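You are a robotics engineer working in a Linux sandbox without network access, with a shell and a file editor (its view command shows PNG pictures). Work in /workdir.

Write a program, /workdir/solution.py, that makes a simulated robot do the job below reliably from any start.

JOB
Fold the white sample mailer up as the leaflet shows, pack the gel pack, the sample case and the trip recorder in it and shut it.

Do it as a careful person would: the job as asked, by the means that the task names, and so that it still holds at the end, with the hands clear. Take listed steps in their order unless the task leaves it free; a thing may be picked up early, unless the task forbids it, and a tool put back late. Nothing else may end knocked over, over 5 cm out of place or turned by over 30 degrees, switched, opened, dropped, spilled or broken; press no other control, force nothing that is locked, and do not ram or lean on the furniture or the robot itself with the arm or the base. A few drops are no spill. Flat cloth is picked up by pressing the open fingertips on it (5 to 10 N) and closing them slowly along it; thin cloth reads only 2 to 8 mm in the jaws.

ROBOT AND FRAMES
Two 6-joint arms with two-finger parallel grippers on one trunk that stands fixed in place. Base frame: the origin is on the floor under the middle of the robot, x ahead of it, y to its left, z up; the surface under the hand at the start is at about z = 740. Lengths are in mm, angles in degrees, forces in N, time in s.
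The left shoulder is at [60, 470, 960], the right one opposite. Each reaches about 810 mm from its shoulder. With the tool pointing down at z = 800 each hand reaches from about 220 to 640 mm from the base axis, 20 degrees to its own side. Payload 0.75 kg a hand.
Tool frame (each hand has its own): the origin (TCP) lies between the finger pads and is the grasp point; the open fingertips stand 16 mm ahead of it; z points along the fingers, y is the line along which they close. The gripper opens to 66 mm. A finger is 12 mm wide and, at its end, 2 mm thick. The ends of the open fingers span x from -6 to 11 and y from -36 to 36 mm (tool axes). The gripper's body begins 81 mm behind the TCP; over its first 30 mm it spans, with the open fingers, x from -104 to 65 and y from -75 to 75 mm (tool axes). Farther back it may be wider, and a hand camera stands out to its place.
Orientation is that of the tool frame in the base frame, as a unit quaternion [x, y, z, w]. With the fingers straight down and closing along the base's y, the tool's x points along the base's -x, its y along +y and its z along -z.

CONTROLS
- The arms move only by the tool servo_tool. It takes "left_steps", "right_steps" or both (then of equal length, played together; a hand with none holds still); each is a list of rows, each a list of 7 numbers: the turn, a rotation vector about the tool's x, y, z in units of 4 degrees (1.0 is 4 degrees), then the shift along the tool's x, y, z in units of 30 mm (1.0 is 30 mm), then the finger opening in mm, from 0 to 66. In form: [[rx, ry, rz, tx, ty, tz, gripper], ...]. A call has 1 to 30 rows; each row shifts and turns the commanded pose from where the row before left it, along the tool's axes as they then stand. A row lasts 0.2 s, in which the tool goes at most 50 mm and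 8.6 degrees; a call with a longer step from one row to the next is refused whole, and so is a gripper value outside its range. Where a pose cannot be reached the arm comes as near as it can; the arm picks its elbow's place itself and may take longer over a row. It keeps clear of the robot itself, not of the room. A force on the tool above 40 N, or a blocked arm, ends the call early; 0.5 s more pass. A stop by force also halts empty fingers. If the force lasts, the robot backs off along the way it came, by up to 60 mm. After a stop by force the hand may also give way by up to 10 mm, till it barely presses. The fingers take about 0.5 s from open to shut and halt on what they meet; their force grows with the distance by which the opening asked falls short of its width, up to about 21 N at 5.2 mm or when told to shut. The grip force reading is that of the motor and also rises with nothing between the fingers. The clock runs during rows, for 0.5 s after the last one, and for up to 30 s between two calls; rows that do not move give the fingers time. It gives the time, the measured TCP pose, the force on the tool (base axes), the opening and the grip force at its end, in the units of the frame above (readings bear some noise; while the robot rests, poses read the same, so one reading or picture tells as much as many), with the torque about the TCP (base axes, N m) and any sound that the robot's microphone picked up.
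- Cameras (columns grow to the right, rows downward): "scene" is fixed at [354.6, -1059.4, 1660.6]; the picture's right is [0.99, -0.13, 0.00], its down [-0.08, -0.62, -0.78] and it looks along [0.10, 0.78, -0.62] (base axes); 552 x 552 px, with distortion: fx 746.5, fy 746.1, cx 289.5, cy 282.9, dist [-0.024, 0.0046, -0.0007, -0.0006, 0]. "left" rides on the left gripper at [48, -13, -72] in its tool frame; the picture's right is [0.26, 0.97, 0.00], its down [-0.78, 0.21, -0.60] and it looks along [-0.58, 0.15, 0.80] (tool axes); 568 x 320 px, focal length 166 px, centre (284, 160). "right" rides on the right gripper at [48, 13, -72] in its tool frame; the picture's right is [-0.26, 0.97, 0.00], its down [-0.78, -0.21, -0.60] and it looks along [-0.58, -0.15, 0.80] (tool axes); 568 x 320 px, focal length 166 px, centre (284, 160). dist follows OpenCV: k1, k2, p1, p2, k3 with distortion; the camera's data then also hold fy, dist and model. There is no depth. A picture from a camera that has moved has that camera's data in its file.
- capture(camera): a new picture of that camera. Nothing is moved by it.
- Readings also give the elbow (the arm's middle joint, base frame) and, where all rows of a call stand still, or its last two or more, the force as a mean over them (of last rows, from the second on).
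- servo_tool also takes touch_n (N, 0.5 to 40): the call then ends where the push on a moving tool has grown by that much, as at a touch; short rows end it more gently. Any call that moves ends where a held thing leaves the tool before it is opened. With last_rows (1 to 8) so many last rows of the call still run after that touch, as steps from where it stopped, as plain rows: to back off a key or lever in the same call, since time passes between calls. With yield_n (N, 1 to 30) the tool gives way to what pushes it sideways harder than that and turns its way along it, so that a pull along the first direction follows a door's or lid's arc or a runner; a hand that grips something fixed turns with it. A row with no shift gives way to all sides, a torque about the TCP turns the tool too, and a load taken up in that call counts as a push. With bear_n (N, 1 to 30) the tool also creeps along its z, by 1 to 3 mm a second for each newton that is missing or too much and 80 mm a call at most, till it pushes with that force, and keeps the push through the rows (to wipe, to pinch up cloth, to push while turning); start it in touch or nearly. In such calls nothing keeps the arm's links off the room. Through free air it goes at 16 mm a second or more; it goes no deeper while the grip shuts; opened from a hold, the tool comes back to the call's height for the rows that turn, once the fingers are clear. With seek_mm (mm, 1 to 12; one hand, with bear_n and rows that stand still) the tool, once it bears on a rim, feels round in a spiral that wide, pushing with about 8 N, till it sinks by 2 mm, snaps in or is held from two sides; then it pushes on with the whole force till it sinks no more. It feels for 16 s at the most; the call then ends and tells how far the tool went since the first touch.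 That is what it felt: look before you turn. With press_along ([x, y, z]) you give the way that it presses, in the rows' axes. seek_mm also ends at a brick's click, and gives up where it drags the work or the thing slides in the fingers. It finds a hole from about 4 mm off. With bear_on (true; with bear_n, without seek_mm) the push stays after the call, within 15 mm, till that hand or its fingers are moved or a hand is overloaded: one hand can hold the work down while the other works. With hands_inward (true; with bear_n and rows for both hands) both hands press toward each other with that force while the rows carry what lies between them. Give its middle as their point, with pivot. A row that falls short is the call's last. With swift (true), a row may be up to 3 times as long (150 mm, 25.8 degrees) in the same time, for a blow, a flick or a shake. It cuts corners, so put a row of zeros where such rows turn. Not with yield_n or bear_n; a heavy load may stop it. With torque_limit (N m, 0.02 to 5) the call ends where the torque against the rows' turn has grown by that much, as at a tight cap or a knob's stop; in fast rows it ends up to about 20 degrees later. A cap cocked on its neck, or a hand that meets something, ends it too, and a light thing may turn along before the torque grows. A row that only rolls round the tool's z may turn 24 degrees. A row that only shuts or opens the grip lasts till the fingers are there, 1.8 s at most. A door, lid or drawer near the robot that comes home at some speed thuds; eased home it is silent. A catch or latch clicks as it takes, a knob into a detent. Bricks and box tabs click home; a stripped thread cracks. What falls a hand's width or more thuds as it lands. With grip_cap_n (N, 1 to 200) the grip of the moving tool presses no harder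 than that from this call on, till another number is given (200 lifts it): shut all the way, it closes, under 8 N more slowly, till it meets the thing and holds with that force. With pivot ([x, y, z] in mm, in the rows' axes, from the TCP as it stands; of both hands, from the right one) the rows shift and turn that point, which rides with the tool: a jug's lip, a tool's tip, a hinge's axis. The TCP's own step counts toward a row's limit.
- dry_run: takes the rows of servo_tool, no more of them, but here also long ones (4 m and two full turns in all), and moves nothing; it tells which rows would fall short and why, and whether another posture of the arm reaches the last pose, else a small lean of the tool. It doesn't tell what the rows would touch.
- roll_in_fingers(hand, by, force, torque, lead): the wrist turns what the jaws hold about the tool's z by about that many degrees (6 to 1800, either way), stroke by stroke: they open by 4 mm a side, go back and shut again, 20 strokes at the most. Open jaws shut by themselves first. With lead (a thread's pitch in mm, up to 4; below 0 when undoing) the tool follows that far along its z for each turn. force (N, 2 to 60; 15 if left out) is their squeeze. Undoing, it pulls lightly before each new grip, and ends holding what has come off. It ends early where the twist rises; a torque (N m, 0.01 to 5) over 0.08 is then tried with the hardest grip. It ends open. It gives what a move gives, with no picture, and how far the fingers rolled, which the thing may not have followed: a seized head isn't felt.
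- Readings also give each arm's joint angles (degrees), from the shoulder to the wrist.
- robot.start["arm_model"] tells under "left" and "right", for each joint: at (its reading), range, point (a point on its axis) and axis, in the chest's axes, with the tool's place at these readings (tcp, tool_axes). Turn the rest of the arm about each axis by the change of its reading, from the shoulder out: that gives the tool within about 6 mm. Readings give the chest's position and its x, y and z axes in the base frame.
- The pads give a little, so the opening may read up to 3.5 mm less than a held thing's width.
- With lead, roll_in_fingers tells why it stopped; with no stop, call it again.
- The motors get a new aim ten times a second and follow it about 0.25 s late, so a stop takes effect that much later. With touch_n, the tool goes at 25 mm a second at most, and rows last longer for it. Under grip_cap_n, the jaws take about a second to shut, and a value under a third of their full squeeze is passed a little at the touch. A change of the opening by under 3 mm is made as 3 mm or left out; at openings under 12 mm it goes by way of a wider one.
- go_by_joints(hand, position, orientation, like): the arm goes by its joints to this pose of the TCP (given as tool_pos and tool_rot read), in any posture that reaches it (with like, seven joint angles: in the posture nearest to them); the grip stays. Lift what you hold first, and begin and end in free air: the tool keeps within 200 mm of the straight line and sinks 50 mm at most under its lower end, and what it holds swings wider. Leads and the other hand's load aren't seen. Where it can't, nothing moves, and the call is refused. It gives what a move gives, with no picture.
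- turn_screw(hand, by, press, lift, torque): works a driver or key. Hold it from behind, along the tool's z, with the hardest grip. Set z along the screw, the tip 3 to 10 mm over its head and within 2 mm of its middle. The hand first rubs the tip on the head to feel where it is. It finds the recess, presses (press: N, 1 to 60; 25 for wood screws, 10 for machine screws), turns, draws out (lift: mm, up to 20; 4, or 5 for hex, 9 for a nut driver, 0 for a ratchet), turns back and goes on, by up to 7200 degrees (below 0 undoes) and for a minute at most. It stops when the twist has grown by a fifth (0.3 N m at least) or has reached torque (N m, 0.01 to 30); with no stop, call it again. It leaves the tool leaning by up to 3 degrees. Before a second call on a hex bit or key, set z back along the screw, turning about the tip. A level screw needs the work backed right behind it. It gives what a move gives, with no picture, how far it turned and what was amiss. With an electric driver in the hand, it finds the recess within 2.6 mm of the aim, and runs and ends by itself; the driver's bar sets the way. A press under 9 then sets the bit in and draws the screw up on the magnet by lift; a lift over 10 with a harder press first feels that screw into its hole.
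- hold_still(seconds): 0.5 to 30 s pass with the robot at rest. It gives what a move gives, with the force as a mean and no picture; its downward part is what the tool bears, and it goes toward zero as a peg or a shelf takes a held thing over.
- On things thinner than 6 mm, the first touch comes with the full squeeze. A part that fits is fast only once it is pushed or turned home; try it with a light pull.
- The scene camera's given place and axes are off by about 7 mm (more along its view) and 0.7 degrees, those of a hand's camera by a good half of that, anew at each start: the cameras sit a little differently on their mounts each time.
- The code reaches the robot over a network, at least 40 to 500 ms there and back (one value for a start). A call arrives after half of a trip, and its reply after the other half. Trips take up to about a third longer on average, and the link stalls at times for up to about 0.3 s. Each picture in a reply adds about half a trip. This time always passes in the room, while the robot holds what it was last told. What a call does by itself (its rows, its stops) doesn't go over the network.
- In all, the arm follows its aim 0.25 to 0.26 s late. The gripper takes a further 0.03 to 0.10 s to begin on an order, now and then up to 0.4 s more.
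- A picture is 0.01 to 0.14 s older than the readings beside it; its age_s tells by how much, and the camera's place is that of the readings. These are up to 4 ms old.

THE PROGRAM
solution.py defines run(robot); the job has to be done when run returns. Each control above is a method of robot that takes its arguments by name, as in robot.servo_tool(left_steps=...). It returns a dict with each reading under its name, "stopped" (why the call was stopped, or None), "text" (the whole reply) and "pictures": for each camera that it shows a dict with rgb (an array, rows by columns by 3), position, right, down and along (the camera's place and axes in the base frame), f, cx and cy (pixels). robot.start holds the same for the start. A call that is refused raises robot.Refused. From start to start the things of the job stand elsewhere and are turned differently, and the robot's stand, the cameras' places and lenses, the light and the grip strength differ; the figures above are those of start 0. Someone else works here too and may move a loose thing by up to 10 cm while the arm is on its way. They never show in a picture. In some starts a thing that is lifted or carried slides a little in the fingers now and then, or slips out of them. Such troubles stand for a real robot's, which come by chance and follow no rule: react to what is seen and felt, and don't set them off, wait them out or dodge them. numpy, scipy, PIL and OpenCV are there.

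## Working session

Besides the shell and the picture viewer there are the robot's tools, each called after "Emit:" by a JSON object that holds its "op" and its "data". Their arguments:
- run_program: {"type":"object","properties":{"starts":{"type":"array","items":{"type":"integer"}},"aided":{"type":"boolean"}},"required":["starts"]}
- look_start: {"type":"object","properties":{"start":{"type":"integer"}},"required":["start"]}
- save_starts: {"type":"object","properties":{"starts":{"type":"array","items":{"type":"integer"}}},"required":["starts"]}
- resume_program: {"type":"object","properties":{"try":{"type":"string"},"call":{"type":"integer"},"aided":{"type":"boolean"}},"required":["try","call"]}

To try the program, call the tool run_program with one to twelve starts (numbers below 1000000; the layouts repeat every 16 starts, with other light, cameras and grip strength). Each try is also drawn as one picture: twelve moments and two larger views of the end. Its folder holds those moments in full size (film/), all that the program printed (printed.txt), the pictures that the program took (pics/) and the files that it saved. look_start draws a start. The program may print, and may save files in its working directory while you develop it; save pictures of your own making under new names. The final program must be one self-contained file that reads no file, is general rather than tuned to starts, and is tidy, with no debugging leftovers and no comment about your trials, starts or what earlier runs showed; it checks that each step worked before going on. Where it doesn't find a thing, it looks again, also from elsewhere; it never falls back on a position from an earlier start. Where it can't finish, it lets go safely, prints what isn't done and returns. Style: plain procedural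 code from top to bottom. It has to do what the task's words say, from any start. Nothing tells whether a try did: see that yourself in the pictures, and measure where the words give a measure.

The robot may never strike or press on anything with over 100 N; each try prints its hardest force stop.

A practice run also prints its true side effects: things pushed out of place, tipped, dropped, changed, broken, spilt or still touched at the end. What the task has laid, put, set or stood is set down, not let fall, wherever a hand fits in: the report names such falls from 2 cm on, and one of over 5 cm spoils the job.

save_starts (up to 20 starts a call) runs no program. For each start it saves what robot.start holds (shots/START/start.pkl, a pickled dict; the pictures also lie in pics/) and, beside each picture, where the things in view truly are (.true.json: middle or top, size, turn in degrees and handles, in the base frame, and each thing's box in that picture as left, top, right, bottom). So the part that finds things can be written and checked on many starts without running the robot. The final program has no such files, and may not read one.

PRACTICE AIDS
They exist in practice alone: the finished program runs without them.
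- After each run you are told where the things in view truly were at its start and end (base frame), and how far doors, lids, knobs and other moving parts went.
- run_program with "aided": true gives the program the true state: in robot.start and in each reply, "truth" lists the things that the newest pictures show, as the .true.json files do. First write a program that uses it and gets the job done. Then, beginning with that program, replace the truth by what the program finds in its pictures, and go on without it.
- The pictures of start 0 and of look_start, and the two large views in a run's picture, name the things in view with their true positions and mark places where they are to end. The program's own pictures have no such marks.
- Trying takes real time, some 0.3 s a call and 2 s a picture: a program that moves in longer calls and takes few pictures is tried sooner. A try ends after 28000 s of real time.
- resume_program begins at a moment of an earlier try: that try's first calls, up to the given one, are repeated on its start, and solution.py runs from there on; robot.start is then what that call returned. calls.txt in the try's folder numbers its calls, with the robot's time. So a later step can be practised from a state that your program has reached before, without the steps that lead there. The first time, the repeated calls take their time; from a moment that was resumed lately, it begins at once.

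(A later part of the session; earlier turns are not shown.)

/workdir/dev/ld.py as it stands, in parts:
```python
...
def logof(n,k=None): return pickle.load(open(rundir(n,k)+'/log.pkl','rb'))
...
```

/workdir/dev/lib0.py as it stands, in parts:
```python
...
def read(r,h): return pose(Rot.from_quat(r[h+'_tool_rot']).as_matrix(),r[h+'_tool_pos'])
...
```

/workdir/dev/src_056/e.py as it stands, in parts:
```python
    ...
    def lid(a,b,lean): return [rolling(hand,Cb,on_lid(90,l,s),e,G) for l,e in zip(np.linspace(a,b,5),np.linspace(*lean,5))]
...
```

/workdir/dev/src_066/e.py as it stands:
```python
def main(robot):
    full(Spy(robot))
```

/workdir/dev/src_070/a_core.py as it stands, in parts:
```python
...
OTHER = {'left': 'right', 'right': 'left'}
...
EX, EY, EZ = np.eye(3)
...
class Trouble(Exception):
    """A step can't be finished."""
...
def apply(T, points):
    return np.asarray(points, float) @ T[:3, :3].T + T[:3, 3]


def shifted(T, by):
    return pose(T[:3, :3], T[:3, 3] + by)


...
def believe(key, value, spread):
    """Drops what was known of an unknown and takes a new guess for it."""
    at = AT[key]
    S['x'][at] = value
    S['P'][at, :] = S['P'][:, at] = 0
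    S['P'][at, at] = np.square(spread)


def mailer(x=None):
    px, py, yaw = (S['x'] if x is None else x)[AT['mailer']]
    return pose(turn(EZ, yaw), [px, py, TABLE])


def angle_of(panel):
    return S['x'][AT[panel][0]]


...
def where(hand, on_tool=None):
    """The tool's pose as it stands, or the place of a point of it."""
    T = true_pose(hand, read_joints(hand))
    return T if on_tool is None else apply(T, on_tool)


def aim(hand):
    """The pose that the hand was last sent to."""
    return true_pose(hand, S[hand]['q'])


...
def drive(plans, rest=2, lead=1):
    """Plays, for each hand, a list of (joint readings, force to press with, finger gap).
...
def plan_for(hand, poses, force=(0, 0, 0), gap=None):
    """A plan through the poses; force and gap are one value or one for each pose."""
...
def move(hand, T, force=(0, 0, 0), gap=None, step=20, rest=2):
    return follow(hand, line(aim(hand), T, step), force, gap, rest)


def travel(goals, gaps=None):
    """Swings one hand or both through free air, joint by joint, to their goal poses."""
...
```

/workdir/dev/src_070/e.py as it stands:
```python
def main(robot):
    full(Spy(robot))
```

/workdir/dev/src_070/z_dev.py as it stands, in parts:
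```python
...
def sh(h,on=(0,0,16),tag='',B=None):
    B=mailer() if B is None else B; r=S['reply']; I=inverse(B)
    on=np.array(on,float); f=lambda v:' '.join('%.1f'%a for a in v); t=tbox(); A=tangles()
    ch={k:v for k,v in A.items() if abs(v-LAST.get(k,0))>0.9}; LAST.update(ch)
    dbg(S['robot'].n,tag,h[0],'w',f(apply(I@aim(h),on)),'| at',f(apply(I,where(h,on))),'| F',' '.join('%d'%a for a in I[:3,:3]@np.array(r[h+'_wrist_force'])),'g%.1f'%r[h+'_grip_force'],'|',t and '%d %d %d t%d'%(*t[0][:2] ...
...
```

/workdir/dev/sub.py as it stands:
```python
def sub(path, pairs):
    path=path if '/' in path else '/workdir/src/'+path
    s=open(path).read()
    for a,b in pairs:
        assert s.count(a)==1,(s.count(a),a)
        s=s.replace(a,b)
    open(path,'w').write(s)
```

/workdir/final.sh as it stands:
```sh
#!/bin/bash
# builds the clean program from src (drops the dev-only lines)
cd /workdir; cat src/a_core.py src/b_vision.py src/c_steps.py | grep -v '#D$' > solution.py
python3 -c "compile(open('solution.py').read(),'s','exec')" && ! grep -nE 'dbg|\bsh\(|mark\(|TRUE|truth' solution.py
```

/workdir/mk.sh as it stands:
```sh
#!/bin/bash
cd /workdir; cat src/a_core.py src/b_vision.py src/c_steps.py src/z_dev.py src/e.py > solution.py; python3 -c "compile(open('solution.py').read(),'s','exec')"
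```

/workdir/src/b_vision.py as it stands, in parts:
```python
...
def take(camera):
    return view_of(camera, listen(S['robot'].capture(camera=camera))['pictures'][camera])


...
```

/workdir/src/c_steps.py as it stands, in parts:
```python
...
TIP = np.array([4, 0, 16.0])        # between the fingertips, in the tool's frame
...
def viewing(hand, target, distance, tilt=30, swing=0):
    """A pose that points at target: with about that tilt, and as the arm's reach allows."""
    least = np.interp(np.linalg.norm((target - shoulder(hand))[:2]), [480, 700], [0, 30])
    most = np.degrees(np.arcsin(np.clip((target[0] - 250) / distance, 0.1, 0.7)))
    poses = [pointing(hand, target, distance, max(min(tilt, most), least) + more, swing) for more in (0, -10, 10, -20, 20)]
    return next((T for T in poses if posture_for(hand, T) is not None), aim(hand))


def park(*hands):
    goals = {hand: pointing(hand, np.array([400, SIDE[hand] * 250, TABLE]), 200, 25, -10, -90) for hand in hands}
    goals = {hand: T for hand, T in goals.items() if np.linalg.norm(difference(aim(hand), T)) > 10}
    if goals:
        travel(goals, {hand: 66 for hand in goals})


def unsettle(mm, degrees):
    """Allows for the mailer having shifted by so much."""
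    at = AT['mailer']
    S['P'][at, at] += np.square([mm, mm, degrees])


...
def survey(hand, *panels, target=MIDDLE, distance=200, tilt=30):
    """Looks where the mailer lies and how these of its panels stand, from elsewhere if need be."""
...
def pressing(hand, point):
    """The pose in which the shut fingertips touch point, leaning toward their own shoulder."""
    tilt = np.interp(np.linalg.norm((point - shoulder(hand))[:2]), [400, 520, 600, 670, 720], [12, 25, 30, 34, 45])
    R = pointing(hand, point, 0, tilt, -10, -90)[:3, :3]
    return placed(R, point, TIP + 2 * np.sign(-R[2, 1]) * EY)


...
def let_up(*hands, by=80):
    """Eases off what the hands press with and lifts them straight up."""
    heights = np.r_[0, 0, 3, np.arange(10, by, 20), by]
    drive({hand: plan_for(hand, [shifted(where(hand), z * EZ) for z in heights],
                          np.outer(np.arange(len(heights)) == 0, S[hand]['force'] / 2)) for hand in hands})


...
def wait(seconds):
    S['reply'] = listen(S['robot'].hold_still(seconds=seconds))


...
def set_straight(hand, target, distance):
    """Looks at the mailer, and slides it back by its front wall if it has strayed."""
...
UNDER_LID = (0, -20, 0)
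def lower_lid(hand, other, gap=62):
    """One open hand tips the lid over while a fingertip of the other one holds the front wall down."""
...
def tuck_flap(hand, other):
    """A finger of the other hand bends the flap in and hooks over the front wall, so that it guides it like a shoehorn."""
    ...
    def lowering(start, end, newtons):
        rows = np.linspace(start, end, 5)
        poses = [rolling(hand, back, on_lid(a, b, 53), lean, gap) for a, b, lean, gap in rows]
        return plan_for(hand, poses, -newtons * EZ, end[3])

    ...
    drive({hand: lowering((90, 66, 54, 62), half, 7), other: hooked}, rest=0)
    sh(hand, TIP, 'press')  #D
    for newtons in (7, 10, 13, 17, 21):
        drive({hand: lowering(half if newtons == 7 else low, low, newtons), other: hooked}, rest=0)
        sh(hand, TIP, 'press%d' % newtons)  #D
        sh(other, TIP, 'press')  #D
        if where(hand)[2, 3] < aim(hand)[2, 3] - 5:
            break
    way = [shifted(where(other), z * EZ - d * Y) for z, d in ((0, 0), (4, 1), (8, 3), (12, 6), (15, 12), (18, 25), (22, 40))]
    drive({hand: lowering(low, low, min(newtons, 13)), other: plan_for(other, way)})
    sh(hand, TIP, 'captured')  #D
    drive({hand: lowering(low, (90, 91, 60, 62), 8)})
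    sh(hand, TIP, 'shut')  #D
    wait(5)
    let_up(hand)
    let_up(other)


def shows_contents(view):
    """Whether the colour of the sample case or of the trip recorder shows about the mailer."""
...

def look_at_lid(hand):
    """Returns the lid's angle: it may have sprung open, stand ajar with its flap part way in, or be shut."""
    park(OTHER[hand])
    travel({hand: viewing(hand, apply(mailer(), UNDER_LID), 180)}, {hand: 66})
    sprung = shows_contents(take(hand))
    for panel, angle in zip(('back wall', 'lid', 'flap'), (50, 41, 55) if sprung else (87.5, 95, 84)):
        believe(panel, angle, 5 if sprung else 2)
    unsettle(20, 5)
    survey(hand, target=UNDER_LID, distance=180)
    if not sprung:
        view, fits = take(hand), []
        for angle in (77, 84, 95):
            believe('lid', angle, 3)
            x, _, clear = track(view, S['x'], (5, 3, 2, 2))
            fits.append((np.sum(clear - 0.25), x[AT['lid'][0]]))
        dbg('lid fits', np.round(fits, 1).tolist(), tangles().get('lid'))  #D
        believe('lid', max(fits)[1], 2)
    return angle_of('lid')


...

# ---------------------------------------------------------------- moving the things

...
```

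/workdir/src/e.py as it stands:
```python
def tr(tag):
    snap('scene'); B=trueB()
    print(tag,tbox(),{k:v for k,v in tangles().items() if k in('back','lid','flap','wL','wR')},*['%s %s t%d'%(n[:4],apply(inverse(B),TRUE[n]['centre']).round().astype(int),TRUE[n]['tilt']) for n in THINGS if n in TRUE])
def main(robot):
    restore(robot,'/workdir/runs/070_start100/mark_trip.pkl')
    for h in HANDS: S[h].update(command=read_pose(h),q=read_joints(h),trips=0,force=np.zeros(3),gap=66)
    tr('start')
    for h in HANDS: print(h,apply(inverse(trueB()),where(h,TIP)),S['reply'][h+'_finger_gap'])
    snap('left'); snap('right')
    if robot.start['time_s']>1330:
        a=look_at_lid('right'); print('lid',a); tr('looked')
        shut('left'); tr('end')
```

View /workdir/v/a.png

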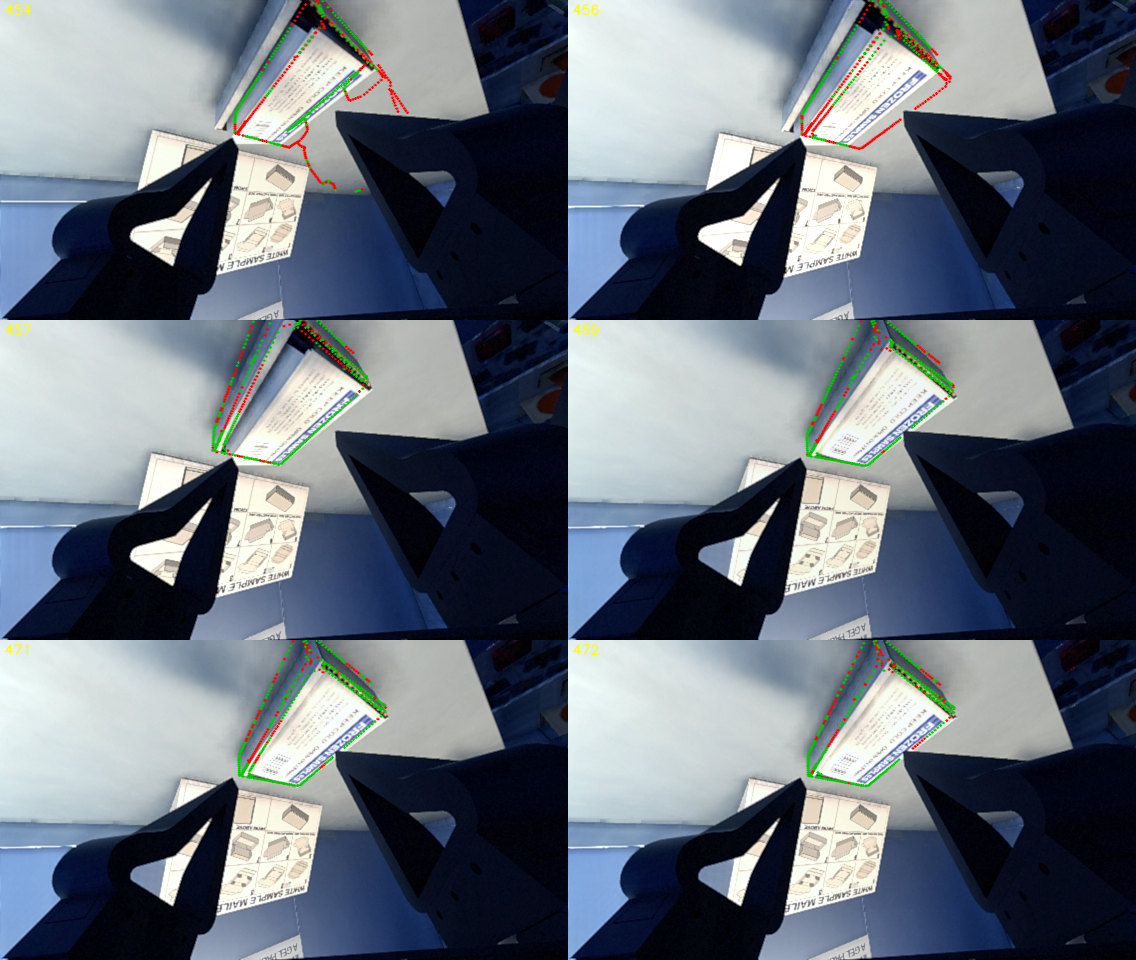

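```bash
cd /workdir; python3 - <<'E'
exec(open('dev/sub.py').read())
s=open('src/c_steps.py').read()
a=s.index('def look_at_lid(hand):'); b=s.index('# ---------------------------------------------------------------- moving the things')
s=s[:a]+'''def lid_stays_down(hand):
    """Looks whether the lid has sprung open, and where the mailer is now."""
    park(OTHER[hand])
    travel({hand: viewing(hand, apply(mailer(), UNDER_LID), 180)}, {hand: 66})
    sprung = shows_contents(take(hand))
    for panel, angle in zip(('back wall', 'lid', 'flap'), (50, 41, 55) if sprung else (87.5, 94, 84)):
        believe(panel, angle, 5 if sprung else 3)
    unsettle(20, 5)
    survey(hand, target=UNDER_LID, distance=180)
    return not sprung


def press_lid_home(hand):
    """Presses on the front of the lid. Returns whether that went down level with the walls."""
    T = pressing(hand, apply(mailer(), [0, -26, 42]))
    travel({hand: shifted(T, 75 * EZ)}, {hand: 0})
    for z in (45, 25, 18, 12, 6, 1):
        move(hand, shifted(T, z * EZ), np.interp(z, [12, 25], [-12, 0]) * EZ, step=7)
        sh(hand, TIP, 'home')  #D
        if where(hand)[2, 3] > aim(hand)[2, 3] + 4:
            break
    wait(5)
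    home = where(hand)[2, 3] < T[2, 3] + 5
    let_up(hand)
    return home


def shut(hand):
    other = OTHER[hand]
    for _ in range(4):
        if angle_of('lid') < 70:
            park(hand)
            set_straight(other, UNDER_LID, 180)
            lower_lid(hand, other)
            tuck_flap(hand, other)
        if lid_stays_down(other) and press_lid_home(other) and lid_stays_down(other):
            return park(other)
    raise Trouble('the lid does not stay shut')


'''+s[b:]
open('src/c_steps.py','w').write(s)
e=open('src/e.py').read().split("    if robot.start['time_s']")[0]
open('src/e.py','w').write(e)
E
./mk.sh
```

```text
(no output)
```

Emit:
{"op": "resume_program", "data": {"try": "069_start100", "call": 508, "aided": true}}

```text
start 100: the program ran to its end; ended at 1294 s after 3 calls; force stops 0; side effects: mailer lid is still touched; picture: runs/072_start100/film.png
truly, at the start (base frame, mm): white sample mailer middle [412.0, 45.0, 741.0], turned -176.0 degrees; gel pack middle [509.0, 309.0, 751.0], turned -161.0 degrees; white sample mailer inside top [413.0, 44.0, 743.0], turned -176.0 degrees; sample case middle [687.0, -293.0, 752.0], turned 123.0 degrees; trip recorder middle [435.0, -330.0, 749.0], turned 149.0 degrees; white sample mailer right front ear middle [295.0, 118.0, 741.0], turned to -0.0 degrees (shut 90.0, open 0.0); white sample mailer front wall middle [407.0, 124.0, 741.0], turned to -0.0 degrees (shut 90.0, open 0.0); white sample mailer wall top middle [406.0, 148.0, 741.0], turned to -0.0 degrees (shut 90.0, open 0.0); white sample mailer inner wall middle [404.0, 173.0, 741.0], turned to 0.0 degrees (shut 90.0, open 0.0); white sample mailer right side middle [300.0, 38.0, 741.0], turned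 to 0.0 degrees (shut 90.0, open 0.0); white sample mailer right back ear middle [305.0, -39.0, 741.0], turned to 0.0 degrees (shut 90.0, open 0.0); white sample mailer right lid wing middle [320.0, -115.0, 741.0], turned to 0.0 degrees (shut 90.0, open 0.0); white sample mailer back wall middle [418.0, -33.0, 741.0], turned to -0.0 degrees (shut 90.0, open 0.0); white sample mailer left front ear middle [520.0, 133.0, 741.0], turned to -0.0 degrees (shut 90.0, open 0.0); white sample mailer lid flap middle [427.0, -174.0, 741.0], turned to 0.0 degrees (shut 90.0, open 0.0); white sample mailer lid middle [422.0, -105.0, 741.0], turned to -0.0 degrees (shut 90.0, open 0.0)
truly, at the end (base frame, mm): white sample mailer middle [423.0, -54.0, 741.0], turned -1.0 degrees; white sample mailer back wall middle [424.0, 3.0, 763.0], turned to 90.6 degrees (shut 90.0, open 0.0); white sample mailer lid middle [423.0, -46.0, 802.0], turned to 69.4 degrees (shut 90.0, open 0.0); white sample mailer lid flap middle [423.0, -109.0, 811.0], turned to 49.7 degrees (shut 90.0, open 0.0); white sample mailer wall top middle [423.0, -107.0, 785.0], turned to 86.6 degrees (shut 90.0, open 0.0); white sample mailer front wall middle [423.0, -111.0, 763.0], turned to 89.3 degrees (shut 90.0, open 0.0); white sample mailer inner wall middle [423.0, -103.0, 764.0], turned to 92.4 degrees (shut 90.0, open 0.0); white sample mailer left lid wing middle [338.0, -52.0, 789.0], turned to 95.8 degrees (shut 90.0, open 0.0); white sample mailer right side middle [515.0, -55.0, 763.0], turned to 89.0 degrees (shut 90.0, open 0.0); white sample mailer left side middle [331.0, -52.0, 763.0], turned to 89.0 degrees (shut 90.0, open 0.0); mailer leaflet middle [731.0, -15.0, 873.0], turned -95.0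 degrees
truly, parts that move: white sample mailer right front ear turns from 90 (shut) to 0 (open) degrees: -0 at the start, -27.9 to 147 on the way, 89.5 at the end; white sample mailer front wall turns from 90 (shut) to 0 (open) degrees: -0 at the start, -0.1 to 91.8 on the way, 89.3 at the end; white sample mailer wall top turns from 90 (shut) to 0 (open) degrees: -0 at the start, -0.1 to 98.1 on the way, 86.6 at the end; white sample mailer inner wall turns from 90 (shut) to 0 (open) degrees: 0 at the start, -1.5 to 110.7 on the way, 92.4 at the end; white sample mailer right side turns from 90 (shut) to 0 (open) degrees: 0 at the start, 0 to 146.4 on the way, 89 at the end; white sample mailer right back ear turns from 90 (shut) to 0 (open) degrees: 0 at the start, -27.9 to 146.8 on the way, 90.1 at the end; white sample mailer right lid wing turns from 90 (shut) to 0 (open) degrees: 0 at the start, 0 to 161.5 on the way, 95 at the end; white sample mailer back wall turns from 90 (shut) to 0 (open) degrees: -0 at the start, -0.6 to 90.6 on the way, 90.6 at the end
start ([423.0, -54.0, 741.0], -1.0, 0) {'wR': 95.0, 'back': 90.6, 'flap': 49.7, 'lid': 69.4, 'wL': 95.8} gel  [-52   9  14] t0 samp [-7  2 15] t0 trip [51  9 12] t0
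left [-2.6 46.5 41.6] 62.0
right [ -3.5 -88.3  44.7] 15.2
```

Emit:
{"op": "resume_program", "data": {"try": "069_start100", "call": 515, "aided": true}}

```text
start 100: the program ran to its end; ended at 1304 s after 3 calls; force stops 0; side effects: mailer front is still touched; mailer roll is still touched; mailer inner is still touched; mailer lid is still touched; mailer flap is still touched; picture: runs/073_start100/film.png
truly, at the start (base frame, mm): white sample mailer middle [412.0, 45.0, 741.0], turned -176.0 degrees; gel pack middle [509.0, 309.0, 751.0], turned -161.0 degrees; white sample mailer inside top [413.0, 44.0, 743.0], turned -176.0 degrees; sample case middle [687.0, -293.0, 752.0], turned 123.0 degrees; trip recorder middle [435.0, -330.0, 749.0], turned 149.0 degrees; white sample mailer right front ear middle [295.0, 118.0, 741.0], turned to -0.0 degrees (shut 90.0, open 0.0); white sample mailer front wall middle [407.0, 124.0, 741.0], turned to -0.0 degrees (shut 90.0, open 0.0); white sample mailer wall top middle [406.0, 148.0, 741.0], turned to -0.0 degrees (shut 90.0, open 0.0); white sample mailer inner wall middle [404.0, 173.0, 741.0], turned to 0.0 degrees (shut 90.0, open 0.0); white sample mailer right side middle [300.0, 38.0, 741.0], turned to 0.0 degrees (shut 90.0, open 0.0); white sample mailer right back ear middle [305.0, -39.0, 741.0], turned to 0.0 degrees (shut 90.0, open 0.0); white sample mailer right lid wing middle [320.0, -115.0, 741.0], turned to 0.0 degrees (shut 90.0, open 0.0); white sample mailer back wall middle [418.0, -33.0, 741.0], turned to -0.0 degrees (shut 90.0, open 0.0); white sample mailer left front ear middle [520.0, 133.0, 741.0], turned to -0.0 degrees (shut 90.0, open 0.0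); white sample mailer lid flap middle [427.0, -174.0, 741.0], turned to 0.0 degrees (shut 90.0, open 0.0); white sample mailer lid middle [422.0, -105.0, 741.0], turned to -0.0 degrees (shut 90.0, open 0.0)
truly, at the end (base frame, mm): white sample mailer wall top middle [421.0, -107.0, 785.0], turned to 88.4 degrees (shut 90.0, open 0.0); white sample mailer lid flap middle [421.0, -96.0, 781.0], turned to 99.2 degrees (shut 90.0, open 0.0); white sample mailer front wall middle [421.0, -111.0, 763.0], turned to 89.3 degrees (shut 90.0, open 0.0); white sample mailer back wall middle [423.0, 4.0, 763.0], turned to 86.3 degrees (shut 90.0, open 0.0); white sample mailer inner wall middle [421.0, -104.0, 764.0], turned to 90.7 degrees (shut 90.0, open 0.0); white sample mailer lid middle [422.0, -46.0, 791.0], turned to 86.1 degrees (shut 90.0, open 0.0); white sample mailer left lid wing middle [337.0, -48.0, 776.0], turned to 95.6 degrees (shut 90.0, open 0.0); white sample mailer right side middle [514.0, -56.0, 763.0], turned to 89.0 degrees (shut 90.0, open 0.0); white sample mailer left side middle [330.0, -52.0, 763.0], turned to 89.0 degrees (shut 90.0, open 0.0); mailer leaflet middle [731.0, -15.0, 873.0], turned -95.0 degrees
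truly, parts that move: white sample mailer right front ear turns from 90 (shut) to 0 (open) degrees: -0 at the start, -0 to -0 on the way, -0 at the end; white sample mailer front wall turns from 90 (shut) to 0 (open) degrees: -0 at the start, -0 to 90.6 on the way, 89.3 at the end; white sample mailer wall top turns from 90 (shut) to 0 (open) degrees: -0 at the start, -0 to 88.4 on the way, 88.4 at the end; white sample mailer inner wall turns from 90 (shut) to 0 (open) degrees: 0 at the start, 0 to 92.5 on the way, 90.7 at the end; white sample mailer right side turns from 90 (shut) to 0 (open) degrees: 0 at the start, 0 to 89 on the way, 89 at the end; white sample mailer right back ear turns from 90 (shut) to 0 (open) degrees: 0 at the start, 0 to 90.6 on the way, 89.2 at the end; white sample mailer right lid wing turns from 90 (shut) to 0 (open) degrees: 0 at the start, 0 to 95 on the way, 94.8 at the end; white sample mailer back wall turns from 90 (shut) to 0 (open) degrees: -0 at the start, -0 to 90.7 on the way, 86.3 at the end
start ([422.0, -54.0, 741.0], -1.0, 0) {'wR': 94.8, 'back': 86.3, 'flap': 99.4, 'lid': 86.1, 'wL': 95.6} gel  [-52   9  14] t0 samp [-7  2 15] t0 trip [51 10 12] t0
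left [-3.2 43.5 32.1] 66.0
right [ -4.5 -47.   32.1] 14.2
```

```bash
cd /workdir; python3 - <<'E'
exec(open('dev/sub.py').read())
sub('c_steps.py',[("((0, 0), (4, 1), (8, 3), (12, 6), (15, 12), (18, 25), (22, 40))]","((0, 0), (4, 1), (8, 3), (13, 5), (18, 8), (24, 13), (29, 24), (32, 40))]"),
("drive({hand: lowering(low, low, min(newtons, 13)), other: plan_for(other, way)})","drive({hand: lowering(low, low, np.clip(newtons, 10, 13)), other: plan_for(other, way)})")])
E
ls v | head -50; ls dev | head -100 | tr '\n' ' '
```

```text
a.png
m0.png
m1.png
m2.png
m3.png
t.png
an.py b_vision_outline.py cal.pkl cal.py cal2.py col.py e.py e052.py e056.py env.py f1.py f2.py final_066.py final_069.py frc.py geom.py lay.py ld.py lib0.py m1.py mock.py montage.py rect.py rect2.py sheet.py src_056 src_057 src_061 src_062 src_066 src_070 sub.py t1.py t10.py t11.py t12.py t13.py t14.py t15.py t16.py t17.py t18.py t2.py t3.py t30.py t31.py t32.py t33.py t34.py t35.py t4.py t5.py t6.py t7.py t8.py t9.py vis0.py 
```

```bash
cd /workdir; cat > dev/t36.py <<'E'
exec(open('dev/ld.py').read())
# the nearest hand-camera view of the leaflet, rectified
best=[]
for k in (100,98,110,104):
  for l in logof(70,k):
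    t=[t for t in l['truth'] or [] if 'leaflet' in t['name']]
    if t and l['cam']!='scene':
        b=t[0]['box']; 
        if b[0]>2 and b[1]>2 and b[2]<565 and b[3]<317: best.append(((b[2]-b[0])*(b[3]-b[1]),k,l['n'],b,l))
best.sort(key=lambda x:-x[0]); print([b[:4] for b in best[:4]])
im=cv2.imread(sorted(glob.glob('/workdir/runs/069_start100/film/*'))[0]); print(im.shape, sorted(glob.glob('/workdir/runs/069_start100/film/*'))[-3:])
E
python3 dev/t36.py
```

```text
Traceback (most recent call last):
  File "/workdir/dev/t36.py", line 8, in <module>
    b=t[0]['box'];
      ~~~~^^^^^^^
KeyError: 'box'
```

```bash
cd /workdir; cat > dev/t36.py <<'E'
exec(open('dev/ld.py').read())
fs=sorted(glob.glob('/workdir/runs/069_start100/film/*')); print(fs); 
im=cv2.imread(fs[0]); print(im.shape)
h,w=im.shape[:2]; s=w/200
src=np.float32([[0,80],[52,41],[82,88],[35,134]])*s
M=cv2.getPerspectiveTransform(np.float32(src),np.float32([[0,0],[1000,0],[1000,900],[0,900]]))
cv2.imwrite('/workdir/v/a.png',cv2.warpPerspective(im,M,(1000,900),flags=cv2.INTER_CUBIC))
E
python3 dev/t36.py
```

```text
['/workdir/runs/069_start100/film/00_0s.png', '/workdir/runs/069_start100/film/01_47s.png', '/workdir/runs/069_start100/film/02_89s.png', '/workdir/runs/069_start100/film/03_133s.png', '/workdir/runs/069_start100/film/04_194s.png', '/workdir/runs/069_start100/film/05_311s.png', '/workdir/runs/069_start100/film/06_436s.png', '/workdir/runs/069_start100/film/07_669s.png', '/workdir/runs/069_start100/film/08_789s.png', '/workdir/runs/069_start100/film/09_925s.png', '/workdir/runs/069_start100/film/10_1143s.png', '/workdir/runs/069_start100/film/11_1335s.png']
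(400, 640, 3)
```

View /workdir/v/a.png

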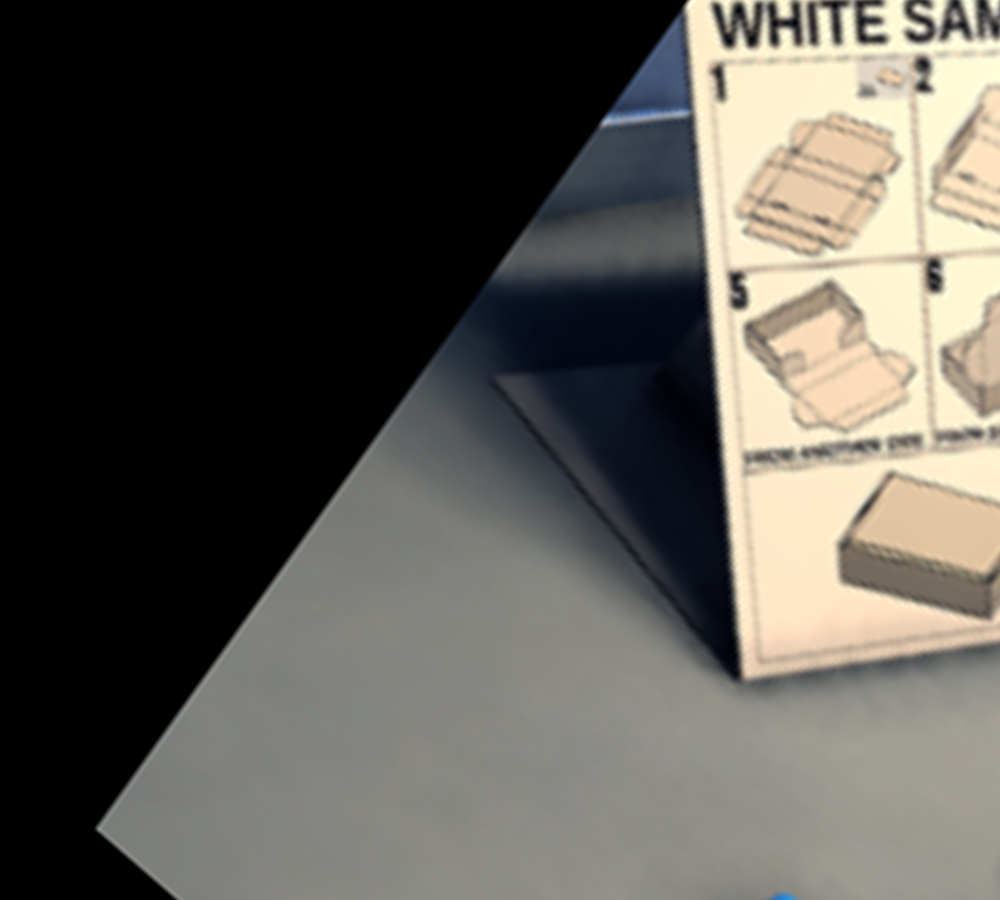

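```bash
cd /workdir; sed -i 's/s=w\/200/s=2/; s/src=np.float32(\[\[0,80\],\[52,41\],\[82,88\],\[35,134\]\])\*s/src=np.float32([[59,80],[111,40],[143,88],[94,136]])*s/' dev/t36.py; python3 dev/t36.py >/dev/null
```

```text
(no output)
```

View /workdir/v/a.png

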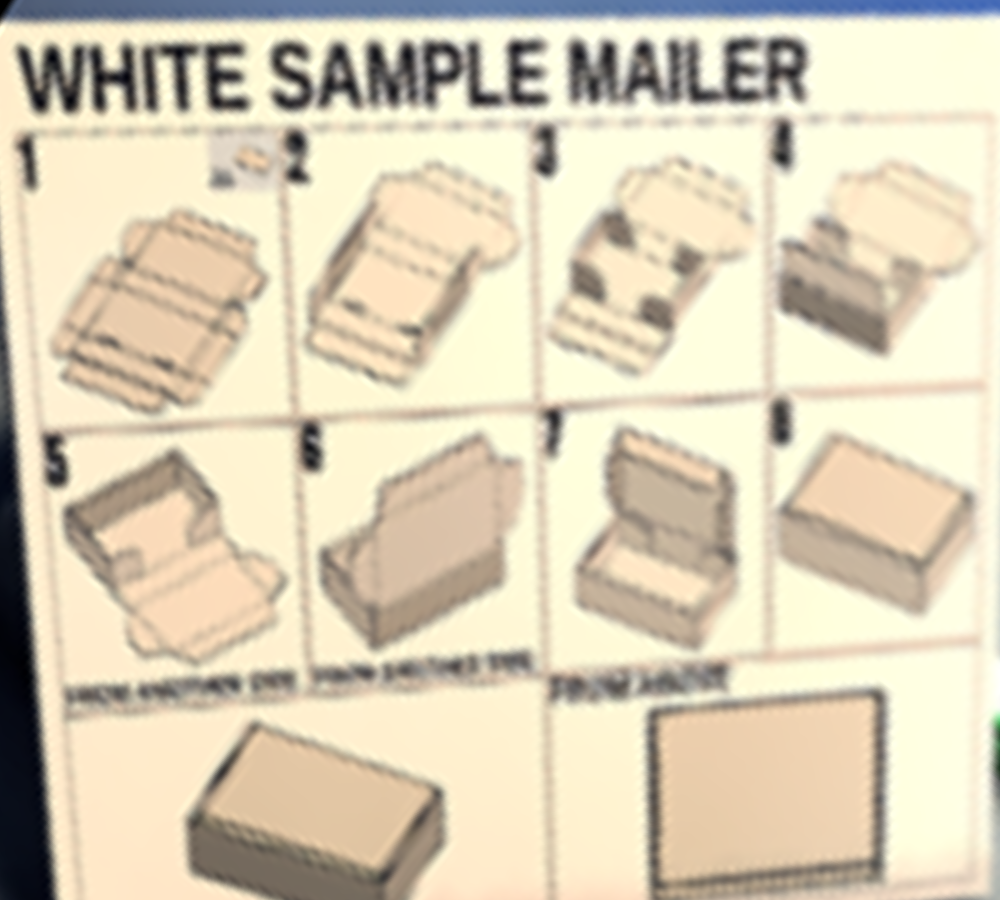

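```bash
cd /workdir; ./final.sh; cp solution.py dev/final_074.py; rm -rf dev/src_074; cp -r src dev/src_074
```

```text
(no output)
```

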